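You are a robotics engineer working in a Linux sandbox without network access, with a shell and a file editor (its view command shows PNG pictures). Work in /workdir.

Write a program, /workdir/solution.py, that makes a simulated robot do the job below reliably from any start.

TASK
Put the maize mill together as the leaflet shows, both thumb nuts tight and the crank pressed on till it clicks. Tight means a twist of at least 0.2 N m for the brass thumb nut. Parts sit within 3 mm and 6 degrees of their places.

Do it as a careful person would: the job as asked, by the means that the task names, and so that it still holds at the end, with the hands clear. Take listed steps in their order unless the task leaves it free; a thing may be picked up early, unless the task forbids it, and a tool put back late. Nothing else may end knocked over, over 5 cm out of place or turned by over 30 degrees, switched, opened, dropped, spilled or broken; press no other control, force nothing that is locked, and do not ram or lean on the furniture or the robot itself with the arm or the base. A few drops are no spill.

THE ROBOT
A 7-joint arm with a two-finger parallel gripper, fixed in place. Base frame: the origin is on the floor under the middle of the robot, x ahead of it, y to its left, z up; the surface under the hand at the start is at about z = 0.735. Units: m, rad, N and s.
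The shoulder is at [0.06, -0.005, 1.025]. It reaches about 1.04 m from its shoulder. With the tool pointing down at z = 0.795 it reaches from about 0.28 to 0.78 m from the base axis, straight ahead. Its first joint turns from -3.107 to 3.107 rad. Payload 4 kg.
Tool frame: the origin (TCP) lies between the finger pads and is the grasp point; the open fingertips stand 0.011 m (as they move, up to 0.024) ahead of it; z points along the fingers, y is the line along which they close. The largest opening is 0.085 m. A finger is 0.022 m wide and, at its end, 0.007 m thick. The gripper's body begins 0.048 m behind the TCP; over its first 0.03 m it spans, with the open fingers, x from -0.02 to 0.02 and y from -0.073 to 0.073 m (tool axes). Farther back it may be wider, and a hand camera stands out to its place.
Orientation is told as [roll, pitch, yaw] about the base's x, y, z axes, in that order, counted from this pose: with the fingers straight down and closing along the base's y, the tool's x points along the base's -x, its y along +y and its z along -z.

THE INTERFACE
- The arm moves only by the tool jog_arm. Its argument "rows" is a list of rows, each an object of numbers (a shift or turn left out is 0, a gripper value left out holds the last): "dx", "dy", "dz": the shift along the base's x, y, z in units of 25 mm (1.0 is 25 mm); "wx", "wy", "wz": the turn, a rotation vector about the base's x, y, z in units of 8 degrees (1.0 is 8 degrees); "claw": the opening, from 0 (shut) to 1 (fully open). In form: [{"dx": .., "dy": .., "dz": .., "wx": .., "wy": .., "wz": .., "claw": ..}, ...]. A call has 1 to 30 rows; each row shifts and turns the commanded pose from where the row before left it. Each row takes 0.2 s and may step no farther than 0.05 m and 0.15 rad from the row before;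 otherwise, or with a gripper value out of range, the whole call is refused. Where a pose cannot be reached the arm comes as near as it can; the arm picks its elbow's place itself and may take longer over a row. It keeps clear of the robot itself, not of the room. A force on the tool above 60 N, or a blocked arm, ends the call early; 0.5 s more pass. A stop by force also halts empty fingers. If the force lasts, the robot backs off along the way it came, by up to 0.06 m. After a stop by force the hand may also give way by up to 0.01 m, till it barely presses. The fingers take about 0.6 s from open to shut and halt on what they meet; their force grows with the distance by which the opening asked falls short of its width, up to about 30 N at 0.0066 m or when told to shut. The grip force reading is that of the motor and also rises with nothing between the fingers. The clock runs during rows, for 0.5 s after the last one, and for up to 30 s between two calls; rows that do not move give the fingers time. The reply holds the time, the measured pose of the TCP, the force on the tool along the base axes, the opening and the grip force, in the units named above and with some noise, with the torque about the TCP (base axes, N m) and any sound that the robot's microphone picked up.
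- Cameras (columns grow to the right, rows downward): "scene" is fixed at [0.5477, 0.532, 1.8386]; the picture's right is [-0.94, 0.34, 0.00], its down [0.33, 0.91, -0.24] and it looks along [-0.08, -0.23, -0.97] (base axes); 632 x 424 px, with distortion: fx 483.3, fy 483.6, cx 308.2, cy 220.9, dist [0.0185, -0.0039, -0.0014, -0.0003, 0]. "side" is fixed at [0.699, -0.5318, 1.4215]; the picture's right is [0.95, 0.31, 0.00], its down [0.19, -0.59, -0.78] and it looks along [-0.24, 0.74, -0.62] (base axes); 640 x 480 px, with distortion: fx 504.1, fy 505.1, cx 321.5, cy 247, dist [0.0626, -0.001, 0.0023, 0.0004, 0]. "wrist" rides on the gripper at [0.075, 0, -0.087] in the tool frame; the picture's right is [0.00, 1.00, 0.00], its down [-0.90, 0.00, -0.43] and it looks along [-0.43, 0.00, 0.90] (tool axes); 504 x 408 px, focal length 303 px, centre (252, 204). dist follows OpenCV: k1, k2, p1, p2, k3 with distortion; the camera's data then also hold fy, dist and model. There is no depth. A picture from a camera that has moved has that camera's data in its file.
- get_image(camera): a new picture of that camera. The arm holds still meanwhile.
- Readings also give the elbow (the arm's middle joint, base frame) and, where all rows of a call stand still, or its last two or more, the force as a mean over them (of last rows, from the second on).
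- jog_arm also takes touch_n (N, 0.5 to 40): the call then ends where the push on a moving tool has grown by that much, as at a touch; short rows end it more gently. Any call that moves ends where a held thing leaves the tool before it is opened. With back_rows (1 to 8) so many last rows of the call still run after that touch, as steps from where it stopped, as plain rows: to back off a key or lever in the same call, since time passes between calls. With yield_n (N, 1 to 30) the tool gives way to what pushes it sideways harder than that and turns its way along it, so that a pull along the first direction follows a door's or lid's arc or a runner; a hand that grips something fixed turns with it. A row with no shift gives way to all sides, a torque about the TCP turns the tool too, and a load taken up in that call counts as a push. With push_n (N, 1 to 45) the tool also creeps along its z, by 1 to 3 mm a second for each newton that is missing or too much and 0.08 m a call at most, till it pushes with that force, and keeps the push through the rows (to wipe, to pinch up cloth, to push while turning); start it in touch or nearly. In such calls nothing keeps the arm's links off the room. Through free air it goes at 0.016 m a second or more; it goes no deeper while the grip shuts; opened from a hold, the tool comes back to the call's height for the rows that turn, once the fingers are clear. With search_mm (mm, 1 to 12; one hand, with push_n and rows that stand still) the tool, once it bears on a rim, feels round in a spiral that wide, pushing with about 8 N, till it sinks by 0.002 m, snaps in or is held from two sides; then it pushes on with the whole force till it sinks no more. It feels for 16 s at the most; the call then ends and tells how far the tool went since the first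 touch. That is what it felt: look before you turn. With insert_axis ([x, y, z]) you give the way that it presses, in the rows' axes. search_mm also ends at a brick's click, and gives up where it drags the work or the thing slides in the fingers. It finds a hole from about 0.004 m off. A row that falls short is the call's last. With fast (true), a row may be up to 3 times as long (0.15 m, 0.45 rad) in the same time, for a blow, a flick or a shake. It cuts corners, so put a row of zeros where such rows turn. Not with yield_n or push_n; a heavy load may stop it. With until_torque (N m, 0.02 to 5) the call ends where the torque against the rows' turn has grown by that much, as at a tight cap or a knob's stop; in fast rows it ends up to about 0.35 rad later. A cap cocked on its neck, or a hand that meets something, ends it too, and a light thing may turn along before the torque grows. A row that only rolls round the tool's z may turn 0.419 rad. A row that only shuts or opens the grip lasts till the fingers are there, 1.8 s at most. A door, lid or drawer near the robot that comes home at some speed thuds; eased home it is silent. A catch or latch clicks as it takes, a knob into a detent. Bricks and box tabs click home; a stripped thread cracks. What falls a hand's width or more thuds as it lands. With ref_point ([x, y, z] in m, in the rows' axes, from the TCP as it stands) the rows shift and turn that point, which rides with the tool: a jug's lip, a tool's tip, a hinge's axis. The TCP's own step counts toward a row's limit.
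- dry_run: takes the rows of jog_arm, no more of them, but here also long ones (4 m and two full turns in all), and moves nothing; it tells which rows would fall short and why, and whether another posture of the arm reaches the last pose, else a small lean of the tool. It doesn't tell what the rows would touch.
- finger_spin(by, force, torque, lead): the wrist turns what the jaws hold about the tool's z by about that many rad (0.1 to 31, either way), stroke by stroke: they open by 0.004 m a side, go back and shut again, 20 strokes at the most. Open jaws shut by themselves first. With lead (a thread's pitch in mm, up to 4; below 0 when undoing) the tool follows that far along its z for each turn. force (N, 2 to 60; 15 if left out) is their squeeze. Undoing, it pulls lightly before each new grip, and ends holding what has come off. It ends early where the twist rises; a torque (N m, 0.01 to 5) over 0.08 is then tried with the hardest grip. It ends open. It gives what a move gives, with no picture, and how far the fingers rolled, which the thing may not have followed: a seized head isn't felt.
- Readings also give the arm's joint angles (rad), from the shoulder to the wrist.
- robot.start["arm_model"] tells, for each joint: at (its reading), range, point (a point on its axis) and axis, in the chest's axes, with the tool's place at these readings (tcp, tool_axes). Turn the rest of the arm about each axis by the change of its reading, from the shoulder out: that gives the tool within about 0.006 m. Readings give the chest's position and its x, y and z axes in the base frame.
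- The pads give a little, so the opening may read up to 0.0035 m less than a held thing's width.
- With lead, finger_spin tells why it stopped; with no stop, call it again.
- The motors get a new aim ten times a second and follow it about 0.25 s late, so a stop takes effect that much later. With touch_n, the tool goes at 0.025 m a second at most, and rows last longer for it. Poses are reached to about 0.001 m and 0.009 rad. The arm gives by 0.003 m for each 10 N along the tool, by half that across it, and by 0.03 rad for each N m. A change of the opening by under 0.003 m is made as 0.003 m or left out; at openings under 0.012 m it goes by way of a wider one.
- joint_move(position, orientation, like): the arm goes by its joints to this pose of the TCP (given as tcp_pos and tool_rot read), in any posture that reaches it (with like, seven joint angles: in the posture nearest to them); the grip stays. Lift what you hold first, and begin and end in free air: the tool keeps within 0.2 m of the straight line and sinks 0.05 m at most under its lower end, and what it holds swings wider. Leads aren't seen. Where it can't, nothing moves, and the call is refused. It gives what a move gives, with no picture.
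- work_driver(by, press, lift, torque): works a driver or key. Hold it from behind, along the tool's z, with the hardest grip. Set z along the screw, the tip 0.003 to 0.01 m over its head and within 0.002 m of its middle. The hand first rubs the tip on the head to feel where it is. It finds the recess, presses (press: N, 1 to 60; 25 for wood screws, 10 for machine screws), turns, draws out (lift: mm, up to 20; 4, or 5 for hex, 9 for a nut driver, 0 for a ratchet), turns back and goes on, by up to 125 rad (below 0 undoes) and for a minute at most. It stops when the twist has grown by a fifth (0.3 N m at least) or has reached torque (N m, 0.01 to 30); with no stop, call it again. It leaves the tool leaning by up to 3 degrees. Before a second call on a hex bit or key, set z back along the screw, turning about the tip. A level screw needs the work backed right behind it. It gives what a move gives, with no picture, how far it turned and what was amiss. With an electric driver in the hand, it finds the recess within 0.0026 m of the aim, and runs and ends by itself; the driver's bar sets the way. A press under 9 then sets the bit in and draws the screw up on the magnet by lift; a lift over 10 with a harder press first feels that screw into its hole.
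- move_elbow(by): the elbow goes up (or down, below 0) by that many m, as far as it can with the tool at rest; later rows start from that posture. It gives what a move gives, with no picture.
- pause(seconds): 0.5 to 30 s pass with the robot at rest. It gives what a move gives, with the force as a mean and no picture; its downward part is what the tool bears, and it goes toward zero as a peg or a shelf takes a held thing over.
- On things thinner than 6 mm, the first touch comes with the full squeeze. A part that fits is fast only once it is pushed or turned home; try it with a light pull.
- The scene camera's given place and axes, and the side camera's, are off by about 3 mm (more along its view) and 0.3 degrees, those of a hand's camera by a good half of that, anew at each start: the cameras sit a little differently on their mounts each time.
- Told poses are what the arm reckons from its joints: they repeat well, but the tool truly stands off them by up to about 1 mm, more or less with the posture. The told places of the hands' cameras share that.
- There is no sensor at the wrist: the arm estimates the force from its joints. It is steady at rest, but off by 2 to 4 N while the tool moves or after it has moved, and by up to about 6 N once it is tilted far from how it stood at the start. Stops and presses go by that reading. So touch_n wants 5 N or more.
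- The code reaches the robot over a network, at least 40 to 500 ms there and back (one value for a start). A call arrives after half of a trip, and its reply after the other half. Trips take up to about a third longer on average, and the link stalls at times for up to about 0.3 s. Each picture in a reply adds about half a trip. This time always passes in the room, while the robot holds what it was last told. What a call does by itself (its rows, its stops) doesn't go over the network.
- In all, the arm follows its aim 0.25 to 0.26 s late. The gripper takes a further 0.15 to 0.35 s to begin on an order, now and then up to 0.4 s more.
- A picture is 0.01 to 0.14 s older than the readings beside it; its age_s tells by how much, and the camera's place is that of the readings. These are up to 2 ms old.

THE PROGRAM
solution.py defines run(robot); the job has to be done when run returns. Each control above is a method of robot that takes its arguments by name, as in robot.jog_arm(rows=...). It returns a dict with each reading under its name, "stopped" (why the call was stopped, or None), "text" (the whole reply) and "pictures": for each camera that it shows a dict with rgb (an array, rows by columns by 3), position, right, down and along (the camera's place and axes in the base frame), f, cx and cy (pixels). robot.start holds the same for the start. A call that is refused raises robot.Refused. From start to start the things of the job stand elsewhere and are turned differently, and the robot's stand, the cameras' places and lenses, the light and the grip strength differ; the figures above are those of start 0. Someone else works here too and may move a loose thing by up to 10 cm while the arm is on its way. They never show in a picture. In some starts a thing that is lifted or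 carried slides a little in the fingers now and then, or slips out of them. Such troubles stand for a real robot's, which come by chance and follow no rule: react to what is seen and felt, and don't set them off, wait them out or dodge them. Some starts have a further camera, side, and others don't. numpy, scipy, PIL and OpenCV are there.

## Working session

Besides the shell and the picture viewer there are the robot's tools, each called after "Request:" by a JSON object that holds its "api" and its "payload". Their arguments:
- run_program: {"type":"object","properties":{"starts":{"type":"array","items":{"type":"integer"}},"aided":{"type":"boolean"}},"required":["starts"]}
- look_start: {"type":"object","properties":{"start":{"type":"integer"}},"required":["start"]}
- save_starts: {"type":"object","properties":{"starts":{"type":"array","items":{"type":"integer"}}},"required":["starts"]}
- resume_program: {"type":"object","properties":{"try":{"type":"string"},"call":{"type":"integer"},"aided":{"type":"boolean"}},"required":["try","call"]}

Start 0 reads:
clock: 0.0
tcp_pos: [0.4918, 0.2037, 1.0144]
tool_rot: [0.0, 0.0, 0.0]
force: [0.0, 0.0, 0.0]
ft_torque: [0.0, 0.0, 0.0]
finger_gap: 0.0852
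grasp_force: 0.1
joint angles: [0.068, 0.497, -0.6, 1.398, 0.281, 1.332, 2.464]
elbow: [0.2571, 0.007, 1.3962]
chest position: [-0.0002, 0.0001, 1.0249]
chest axes: [[1.0, 0.0002, 0.0], [-0.0002, 1.0, 0.0], [0.0, 0.0, 1.0]]
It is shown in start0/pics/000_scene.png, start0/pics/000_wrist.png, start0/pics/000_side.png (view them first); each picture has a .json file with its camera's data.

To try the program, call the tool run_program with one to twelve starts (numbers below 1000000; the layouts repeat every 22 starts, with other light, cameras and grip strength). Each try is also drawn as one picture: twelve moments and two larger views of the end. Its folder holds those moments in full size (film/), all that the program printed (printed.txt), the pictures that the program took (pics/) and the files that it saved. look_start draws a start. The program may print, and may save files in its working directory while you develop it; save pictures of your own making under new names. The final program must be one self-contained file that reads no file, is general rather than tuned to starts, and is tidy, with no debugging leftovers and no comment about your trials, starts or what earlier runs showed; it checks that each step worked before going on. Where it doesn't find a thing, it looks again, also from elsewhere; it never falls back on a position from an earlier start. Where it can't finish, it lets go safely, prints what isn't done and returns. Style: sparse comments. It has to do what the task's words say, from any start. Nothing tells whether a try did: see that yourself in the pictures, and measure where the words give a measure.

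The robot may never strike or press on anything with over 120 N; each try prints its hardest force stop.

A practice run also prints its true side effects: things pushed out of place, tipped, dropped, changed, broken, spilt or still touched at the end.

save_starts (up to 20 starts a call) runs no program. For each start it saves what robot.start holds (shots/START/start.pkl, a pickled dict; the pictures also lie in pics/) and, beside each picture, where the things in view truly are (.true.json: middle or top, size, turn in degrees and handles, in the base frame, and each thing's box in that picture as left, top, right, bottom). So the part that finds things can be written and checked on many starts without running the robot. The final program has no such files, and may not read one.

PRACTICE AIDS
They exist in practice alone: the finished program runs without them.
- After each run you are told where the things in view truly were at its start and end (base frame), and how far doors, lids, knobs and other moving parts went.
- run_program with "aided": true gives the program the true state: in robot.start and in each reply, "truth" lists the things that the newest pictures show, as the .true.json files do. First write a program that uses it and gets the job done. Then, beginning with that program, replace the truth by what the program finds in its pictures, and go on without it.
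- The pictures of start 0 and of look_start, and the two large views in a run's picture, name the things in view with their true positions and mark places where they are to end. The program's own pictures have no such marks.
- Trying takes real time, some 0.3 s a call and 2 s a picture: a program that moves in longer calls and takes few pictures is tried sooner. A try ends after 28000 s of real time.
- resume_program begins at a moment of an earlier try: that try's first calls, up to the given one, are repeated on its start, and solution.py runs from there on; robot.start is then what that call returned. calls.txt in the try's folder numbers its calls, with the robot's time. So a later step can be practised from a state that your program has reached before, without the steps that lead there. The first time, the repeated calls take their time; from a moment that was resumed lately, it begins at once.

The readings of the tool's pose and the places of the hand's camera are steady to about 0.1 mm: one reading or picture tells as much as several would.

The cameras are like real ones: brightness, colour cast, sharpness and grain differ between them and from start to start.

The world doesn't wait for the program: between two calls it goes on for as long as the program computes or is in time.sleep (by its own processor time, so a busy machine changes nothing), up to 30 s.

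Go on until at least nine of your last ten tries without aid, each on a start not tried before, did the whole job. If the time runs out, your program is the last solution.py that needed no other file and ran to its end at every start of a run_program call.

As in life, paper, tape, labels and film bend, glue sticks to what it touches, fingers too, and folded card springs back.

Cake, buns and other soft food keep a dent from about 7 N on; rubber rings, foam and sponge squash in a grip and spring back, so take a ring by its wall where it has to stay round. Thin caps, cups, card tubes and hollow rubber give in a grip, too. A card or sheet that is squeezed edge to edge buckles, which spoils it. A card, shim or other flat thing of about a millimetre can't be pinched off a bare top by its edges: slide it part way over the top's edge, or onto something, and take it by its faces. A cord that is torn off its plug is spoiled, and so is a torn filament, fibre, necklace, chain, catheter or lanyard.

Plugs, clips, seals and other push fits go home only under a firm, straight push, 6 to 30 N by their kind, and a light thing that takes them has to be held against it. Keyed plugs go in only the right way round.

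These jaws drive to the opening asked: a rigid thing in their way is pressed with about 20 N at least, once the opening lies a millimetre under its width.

```bash
cd /workdir; ls -laR . | head -50; cat start0/pics/*.json; nproc; free -g; python3 -c "import cv2, scipy, numpy; print(cv2.__version__, scipy.__version__, numpy.__version__)"; pip list 2>/dev/null
```

```text
.:
total 16
drwxr-xr-x  4 agent agent 4096 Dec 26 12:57 .
drwxr-xr-x 22 root  root  4096 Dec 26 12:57 ..
drwxr-xr-x  2 agent agent 4096 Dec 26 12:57 pics
drwxr-xr-x  3 agent agent 4096 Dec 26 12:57 start0

./pics:
total 8
drwxr-xr-x 2 agent agent 4096 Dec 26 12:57 .
drwxr-xr-x 4 agent agent 4096 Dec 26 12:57 ..

./start0:
total 12
drwxr-xr-x 3 agent agent 4096 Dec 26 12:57 .
drwxr-xr-x 4 agent agent 4096 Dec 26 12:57 ..
drwxr-xr-x 2 agent agent 4096 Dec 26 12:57 pics

./start0/pics:
total 1176
drwxr-xr-x 2 agent agent   4096 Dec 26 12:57 .
drwxr-xr-x 3 agent agent   4096 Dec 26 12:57 ..
-rw-r--r-- 1 agent agent    277 Jan  1  1970 000_scene.json
-rw-r--r-- 1 agent agent 401145 Jan  1  1970 000_scene.png
-rw-r--r-- 1 agent agent    274 Jan  1  1970 000_side.json
-rw-r--r-- 1 agent agent 498649 Jan  1  1970 000_side.png
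-rw-r--r-- 1 agent agent    195 Jan  1  1970 000_wrist.json
-rw-r--r-- 1 agent agent 278789 Jan  1  1970 000_wrist.png
{"position": [0.5477, 0.532, 1.8386], "right": [-0.9407, 0.3392, 0.0], "down": [0.3294, 0.9134, -0.2393], "along": [-0.0812, -0.2252, -0.9709], "f": 483.3, "cx": 308.2, "cy": 220.9, "fy": 483.6, "dist": [0.0185, -0.0039, -0.0014, -0.0003, 0], "model": "radial", "age_s": 0.053}{"position": [0.699, -0.5318, 1.4215], "right": [0.9519, 0.3065, 0.0], "down": [0.1911, -0.5935, -0.7818], "along": [-0.2396, 0.7441, -0.6236], "f": 504.1, "cx": 321.5, "cy": 247.0, "fy": 505.1, "dist": [0.0626, -0.001, 0.0023, 0.0004, 0], "model": "radial", "age_s": 0.045}{"position": [0.4175, 0.2037, 1.1019], "right": [-0.0004, 1.0, 0.0004], "down": [0.9027, 0.0002, 0.4303], "along": [0.4303, 0.0006, -0.9027], "f": 303.2, "cx": 252.0, "cy": 204.0, "age_s": 0.024}2
               total        used        free      shared  buff/cache   available
Mem:               3           0           3           0           0           3
Swap:              0           0           0
4.12.0 1.16.1 2.3.5
```

View /workdir/start0/pics/000_scene.png

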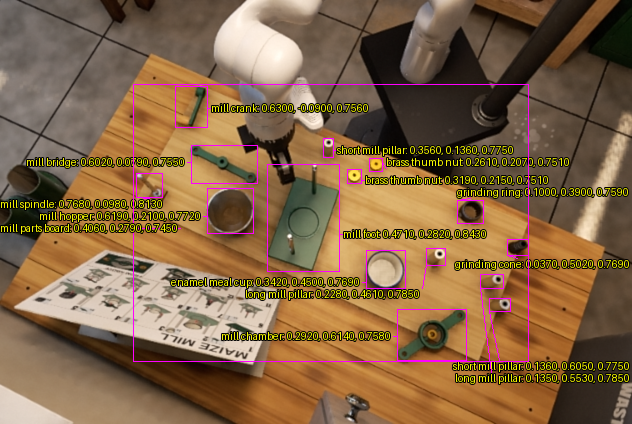

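View /workdir/start0/pics/000_wrist.png

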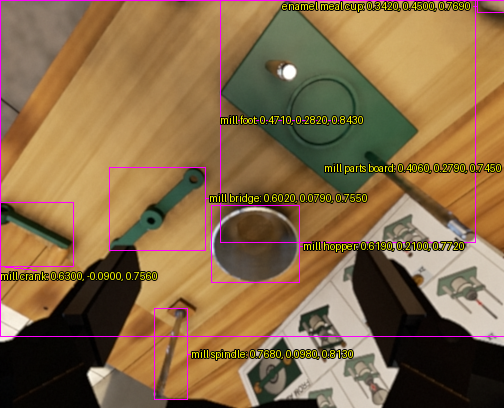

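View /workdir/start0/pics/000_side.png

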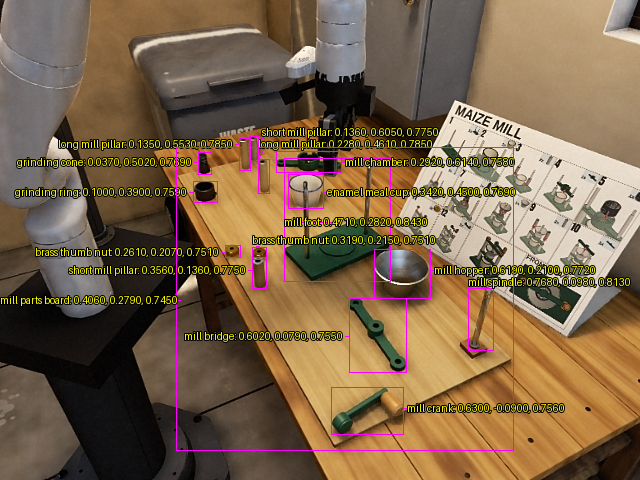

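Request:
{"api": "save_starts", "payload": {"starts": [0,1,2,3,4,5,6,7,8,9,10,11,12,13,14,15,16,17,18,19]}}

```text
shots/0: start.pkl, pics/000_scene.true.json, pics/000_wrist.true.json, pics/000_side.true.json
shots/1: start.pkl, pics/000_scene.true.json, pics/000_wrist.true.json, pics/000_side.true.json
shots/2: start.pkl, pics/000_scene.true.json, pics/000_wrist.true.json, pics/000_side.true.json
shots/3: start.pkl, pics/000_scene.true.json, pics/000_wrist.true.json, pics/000_side.true.json
shots/4: start.pkl, pics/000_scene.true.json, pics/000_wrist.true.json, pics/000_side.true.json
shots/5: start.pkl, pics/000_scene.true.json, pics/000_wrist.true.json, pics/000_side.true.json
shots/6: start.pkl, pics/000_scene.true.json, pics/000_wrist.true.json, pics/000_side.true.json
shots/7: start.pkl, pics/000_scene.true.json, pics/000_wrist.true.json, pics/000_side.true.json
shots/8: start.pkl, pics/000_scene.true.json, pics/000_wrist.true.json, pics/000_side.true.json
shots/9: start.pkl, pics/000_scene.true.json, pics/000_wrist.true.json, pics/000_side.true.json
shots/10: start.pkl, pics/000_scene.true.json, pics/000_wrist.true.json, pics/000_side.true.json
shots/11: start.pkl, pics/000_scene.true.json, pics/000_wrist.true.json, pics/000_side.true.json
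shots/12: start.pkl, pics/000_scene.true.json, pics/000_wrist.true.json, pics/000_side.true.json
shots/13: start.pkl, pics/000_scene.true.json, pics/000_wrist.true.json, pics/000_side.true.json
shots/14: start.pkl, pics/000_scene.true.json, pics/000_wrist.true.json, pics/000_side.true.json
shots/15: start.pkl, pics/000_scene.true.json, pics/000_wrist.true.json, pics/000_side.true.json
shots/16: start.pkl, pics/000_scene.true.json, pics/000_wrist.true.json, pics/000_side.true.json
shots/17: start.pkl, pics/000_scene.true.json, pics/000_wrist.true.json, pics/000_side.true.json
shots/18: start.pkl, pics/000_scene.true.json, pics/000_wrist.true.json, pics/000_side.true.json
shots/19: start.pkl, pics/000_scene.true.json, pics/000_wrist.true.json, pics/000_side.true.json
```

```bash
cd /workdir; ls -la shots/0 shots/0/pics; cat shots/0/pics/000_scene.true.json; echo; python3 -c "
import pickle
d=pickle.load(open('shots/0/start.pkl','rb'))
for k,v in d.items():
    if k=='pictures':
        for c,p in v.items():
            print(c,{kk:(vv if kk!='rgb' else vv.shape) for kk,vv in p.items()})
    else: print(k,':',v)
"
```

```text
shots/0:
total 2304
drwxr-xr-x  3 agent agent    4096 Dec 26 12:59 .
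drwxr-xr-x 22 agent agent    4096 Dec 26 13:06 ..
drwxr-xr-x  2 agent agent    4096 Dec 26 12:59 pics
-rw-r--r--  1 agent agent 2345668 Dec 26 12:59 start.pkl

shots/0/pics:
total 1168
drwxr-xr-x 2 agent agent   4096 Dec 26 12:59 .
drwxr-xr-x 3 agent agent   4096 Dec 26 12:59 ..
-rw-r--r-- 1 agent agent    277 Jan  1  1970 000_scene.json
-rw-r--r-- 1 agent agent 384129 Jan  1  1970 000_scene.png
-rw-r--r-- 1 agent agent   2807 Jan  1  1970 000_scene.true.json
-rw-r--r-- 1 agent agent    274 Jan  1  1970 000_side.json
-rw-r--r-- 1 agent agent 499400 Jan  1  1970 000_side.png
-rw-r--r-- 1 agent agent   2809 Jan  1  1970 000_side.true.json
-rw-r--r-- 1 agent agent    195 Jan  1  1970 000_wrist.json
-rw-r--r-- 1 agent agent 276277 Jan  1  1970 000_wrist.png
-rw-r--r-- 1 agent agent   2536 Jan  1  1970 000_wrist.true.json
{"time_s": 0.0, "things": [{"name": "mill foot", "centre": [0.471, 0.282, 0.843], "size": [0.2, 0.11, 0.197], "yaw": -129.0, "tilt": 0, "foot_top_z": [0.744, 0.941], "box": [267, 164, 339, 271]}, {"name": "enamel meal cup", "centre": [0.342, 0.45, 0.769], "size": [0.08, 0.08, 0.051], "yaw": -60.0, "tilt": 0, "foot_top_z": [0.744, 0.795], "box": [366, 250, 405, 288]}, {"name": "mill chamber", "centre": [0.292, 0.614, 0.758], "size": [0.174, 0.058, 0.028], "yaw": -167.0, "tilt": 0, "foot_top_z": [0.744, 0.772], "box": [397, 309, 466, 360]}, {"name": "grinding ring", "centre": [0.1, 0.39, 0.759], "size": [0.046, 0.059, 0.03], "yaw": 88.0, "tilt": 0, "foot_top_z": [0.744, 0.774], "box": [457, 200, 483, 223]}, {"name": "mill spindle", "centre": [0.768, 0.098, 0.813], "size": [0.018, 0.018, 0.138], "yaw": -45.0, "tilt": 0, "foot_top_z": [0.744, 0.882], "box": [136, 173, 162, 197]}, {"name": "grinding cone", "centre": [0.037, 0.502, 0.769], "size": [0.028, 0.028, 0.05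], "yaw": -25.0, "tilt": 0, "foot_top_z": [0.744, 0.794], "box": [507, 239, 528, 255]}, {"name": "mill hopper", "centre": [0.619, 0.21, 0.772], "size": [0.1, 0.1, 0.057], "yaw": -45.0, "tilt": 0, "foot_top_z": [0.744, 0.801], "box": [207, 188, 253, 233]}, {"name": "mill bridge", "centre": [0.602, 0.079, 0.755], "size": [0.174, 0.026, 0.022], "yaw": -48.0, "tilt": 0, "foot_top_z": [0.744, 0.766], "box": [191, 145, 257, 183]}, {"name": "short mill pillar", "centre": [0.356, 0.136, 0.775], "size": [0.02, 0.02, 0.062], "yaw": -60.0, "tilt": 0, "foot_top_z": [0.744, 0.806], "box": [323, 138, 333, 157]}, {"name": "long mill pillar", "centre": [0.228, 0.461, 0.785], "size": [0.02, 0.02, 0.082], "yaw": -45.0, "tilt": 0, "foot_top_z": [0.744, 0.826], "box": [426, 248, 445, 265]}, {"name": "short mill pillar", "centre": [0.136, 0.605, 0.775], "size": [0.02, 0.02, 0.062], "yaw": -92.0, "tilt": 0, "foot_top_z": [0.744, 0.806], "box": [489, 298, 510, 311]}, {"name": "long mill pillar", "centre": [0.135, 0.553, 0.785], "size": [0.02, 0.02, 0.082], "yaw": -45.0, "tilt": 0, "foot_top_z": [0.744, 0.826], "box": [480, 274, 503, 288]}, {"name": "mill crank", "centre": [0.63, -0.09, 0.756], "size": [0.106, 0.026, 0.042], "yaw": 53.0, "tilt": 90, "foot_top_z": [0.742, 0.77], "box": [175, 86, 207, 127]}, {"name": "brass thumb nut", "centre": [0.319, 0.215, 0.751], "size": [0.027, 0.027, 0.014], "yaw": 139.0, "tilt": 0, "foot_top_z": [0.744, 0.758], "box": [347, 169, 361, 183]}, {"name": "brass thumb nut", "centre": [0.261, 0.207, 0.751], "size": [0.027, 0.027, 0.014], "yaw": 48.0, "tilt": 0, "foot_top_z": [0.744, 0.758], "box": [369, 158, 382, 171]}, {"name": "mill parts board", "centre": [0.406, 0.279, 0.745], "size": [0.86, 0.34, 0.019], "yaw": -45.0, "tilt": 0, "foot_top_z": [0.735, 0.754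], "box": [133, 84, 528, 361]}]}
stopped : None
text : clock: 0.0
tcp_pos: [0.4918, 0.2037, 1.0144]
tool_rot: [0.0, 0.0, 0.0]
force: [0.0, 0.0, 0.0]
ft_torque: [0.0, 0.0, 0.0]
finger_gap: 0.0852
grasp_force: 0.1
joint angles: [0.068, 0.497, -0.6, 1.398, 0.281, 1.332, 2.464]
elbow: [0.2571, 0.007, 1.3962]
chest position: [-0.0002, 0.0001, 1.0249]
chest axes: [[1.0, 0.0002, 0.0], [-0.0002, 1.0, 0.0], [0.0, 0.0, 1.0]]
clock : 0.0
tcp_pos : [0.4918, 0.2037, 1.0144]
tool_rot : [0.0, 0.0, 0.0]
force : [0.0, 0.0, 0.0]
ft_torque : [0.0, 0.0, 0.0]
finger_gap : 0.0852
grasp_force : 0.1
joint angles : [0.068, 0.497, -0.6, 1.398, 0.281, 1.332, 2.464]
elbow : [0.2571, 0.007, 1.3962]
chest position : [-0.0002, 0.0001, 1.0249]
chest axes : [[1.0, 0.0002, 0.0], [-0.0002, 1.0, 0.0], [0.0, 0.0, 1.0]]
scene {'position': array([0.5477, 0.532 , 1.8386]), 'right': array([-0.9407,  0.3392,  0.    ]), 'down': array([ 0.3294,  0.9134, -0.2393]), 'along': array([-0.0812, -0.2252, -0.9709]), 'f': 483.3, 'cx': 308.2, 'cy': 220.9, 'fy': 483.6, 'dist': array([ 0.0185, -0.0039, -0.0014, -0.0003,  0.    ]), 'model': 'radial', 'age_s': 0.053, 'rgb': (424, 632, 3)}
wrist {'position': array([0.4175, 0.2037, 1.1019]), 'right': array([-4.e-04,  1.e+00,  4.e-04]), 'down': array([9.027e-01, 2.000e-04, 4.303e-01]), 'along': array([ 4.303e-01,  6.000e-04, -9.027e-01]), 'f': 303.2, 'cx': 252.0, 'cy': 204.0, 'age_s': 0.024, 'rgb': (408, 504, 3)}
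side {'position': array([ 0.699 , -0.5318,  1.4215]), 'right': array([0.9519, 0.3065, 0.    ]), 'down': array([ 0.1911, -0.5935, -0.7818]), 'along': array([-0.2396,  0.7441, -0.6236]), 'f': 504.1, 'cx': 321.5, 'cy': 247.0, 'fy': 505.1, 'dist': array([ 0.0626, -0.001 ,  0.0023,  0.0004,  0.    ]), 'model': 'radial', 'age_s': 0.045, 'rgb': (480, 640, 3)}
arm_model : {'at': [0.06754, 0.49655, -0.5997, 1.39801, 0.28047, 1.33204, 2.46493], 'range': [[-3.05433, 3.05433], [-2.19911, 2.19911], [-3.05433, 3.05433], [0.03491, 2.53073], [-3.05433, 3.05433], [-2.04204, 2.04204], [-3.05433, 3.05433]], 'point': [[0.06, 0.0, -0.1284], [0.0604, -0.0054, 0.0], [0.1608, -0.005, 0.185], [0.2573, 0.0069, 0.3717], [0.4117, 0.1387, 0.3241], [0.4918, 0.2033, 0.2991], [0.4917, 0.2035, 0.1316]], 'axis': [[0.0, 0.0, 1.0], [-0.0676, 0.9977, 0.0], [-0.4753, -0.0322, -0.8792], [-0.5508, 0.7901, 0.2688], [-0.7576, -0.6085, 0.2363], [-0.6262, 0.7796, -0.0001], [-0.0003, -0.0001, 1.0]], 'slides': [False, False, False, False, False, False, False], 'tcp': [0.4918, 0.2035, -0.0104], 'tool_axes': [[-1.0, 0.0, -0.0003], [0.0, 1.0, 0.0001], [0.0003, 0.0001, -1.0]]}
```

Request:
{"api": "save_starts", "payload": {"starts": [20,21,22,23,24,25,26,27,28,29,30,31,32,33,34,35,36,37,38,39]}}

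```text
shots/20: start.pkl, pics/000_scene.true.json, pics/000_wrist.true.json, pics/000_side.true.json
shots/21: start.pkl, pics/000_scene.true.json, pics/000_wrist.true.json, pics/000_side.true.json
shots/22: start.pkl, pics/000_scene.true.json, pics/000_wrist.true.json, pics/000_side.true.json
shots/23: start.pkl, pics/000_scene.true.json, pics/000_wrist.true.json, pics/000_side.true.json
shots/24: start.pkl, pics/000_scene.true.json, pics/000_wrist.true.json, pics/000_side.true.json
shots/25: start.pkl, pics/000_scene.true.json, pics/000_wrist.true.json, pics/000_side.true.json
shots/26: start.pkl, pics/000_scene.true.json, pics/000_wrist.true.json, pics/000_side.true.json
shots/27: start.pkl, pics/000_scene.true.json, pics/000_wrist.true.json, pics/000_side.true.json
shots/28: start.pkl, pics/000_scene.true.json, pics/000_wrist.true.json, pics/000_side.true.json
shots/29: start.pkl, pics/000_scene.true.json, pics/000_wrist.true.json, pics/000_side.true.json
shots/30: start.pkl, pics/000_scene.true.json, pics/000_wrist.true.json, pics/000_side.true.json
shots/31: start.pkl, pics/000_scene.true.json, pics/000_wrist.true.json, pics/000_side.true.json
shots/32: start.pkl, pics/000_scene.true.json, pics/000_wrist.true.json, pics/000_side.true.json
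shots/33: start.pkl, pics/000_scene.true.json, pics/000_wrist.true.json, pics/000_side.true.json
shots/34: start.pkl, pics/000_scene.true.json, pics/000_wrist.true.json, pics/000_side.true.json
shots/35: start.pkl, pics/000_scene.true.json, pics/000_wrist.true.json, pics/000_side.true.json
shots/36: start.pkl, pics/000_scene.true.json, pics/000_wrist.true.json, pics/000_side.true.json
shots/37: start.pkl, pics/000_scene.true.json, pics/000_wrist.true.json, pics/000_side.true.json
shots/38: start.pkl, pics/000_scene.true.json, pics/000_wrist.true.json, pics/000_side.true.json
shots/39: start.pkl, pics/000_scene.true.json, pics/000_wrist.true.json, pics/000_side.true.json
```

```bash
cd /workdir; mkdir -p v; cat > summ.py <<'E'
import json,pickle,glob
for s in range(40):
    d=pickle.load(open(f'shots/{s}/start.pkl','rb'))
    t=json.load(open(f'shots/{s}/pics/000_scene.true.json'))['things']
    b=[x for x in t if 'board' in x['name']][0]; f=[x for x in t if 'foot' in x['name']][0]
    print(s,list(d['pictures']),d['tcp_pos'],d['tool_rot'],'board',b['centre'],b['yaw'],b['size'],'foot',f['centre'],f['yaw'],f['size'],len(t),d['chest position'], d['pictures']['scene']['position'],d['pictures']['scene']['f'],d['pictures']['scene']['rgb'].shape, d['pictures']['wrist']['rgb'].shape,d['pictures']['wrist']['f'])
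E
python3 summ.py
python3 -c "
from PIL import Image
im=Image.open('shots/0/pics/000_side.png').crop((380,90,640,350)).resize((1300,1300),Image.LANCZOS); im.save('v/a.png')
im=Image.open('shots/0/pics/000_scene.png').resize((1580,1060),Image.LANCZOS); im.save('v/b.png')
"
```

```text
0 ['scene', 'wrist', 'side'] [0.4918, 0.2037, 1.0144] [0.0, 0.0, 0.0] board [0.406, 0.279, 0.745] -45.0 [0.86, 0.34, 0.019] foot [0.471, 0.282, 0.843] -129.0 [0.2, 0.11, 0.197] 16 [-0.0002, 0.0001, 1.0249] [0.5477 0.532  1.8386] 483.3 (424, 632, 3) (408, 504, 3) 303.2
1 ['scene', 'wrist', 'side'] [0.5114, -0.1841, 1.0239] [0.0, 0.0, 0.0] board [0.538, 0.12, 0.745] -90.0 [0.86, 0.34, 0.019] foot [0.512, 0.136, 0.843] -177.0 [0.2, 0.11, 0.197] 16 [0.0, -0.0002, 1.0247] [0.5547 0.0592 1.9208] 365.5 (424, 632, 3) (408, 504, 3) 303.2Traceback (most recent call last):
  File "/workdir/summ.py", line 5, in <module>
    b=[x for x in t if 'board' in x['name']][0]; f=[x for x in t if 'foot' in x['name']][0]
      ~~~~~~~~~~~~~~~~~~~~~~~~~~~~~~~~~~~~~~^^^
IndexError: list index out of range
```

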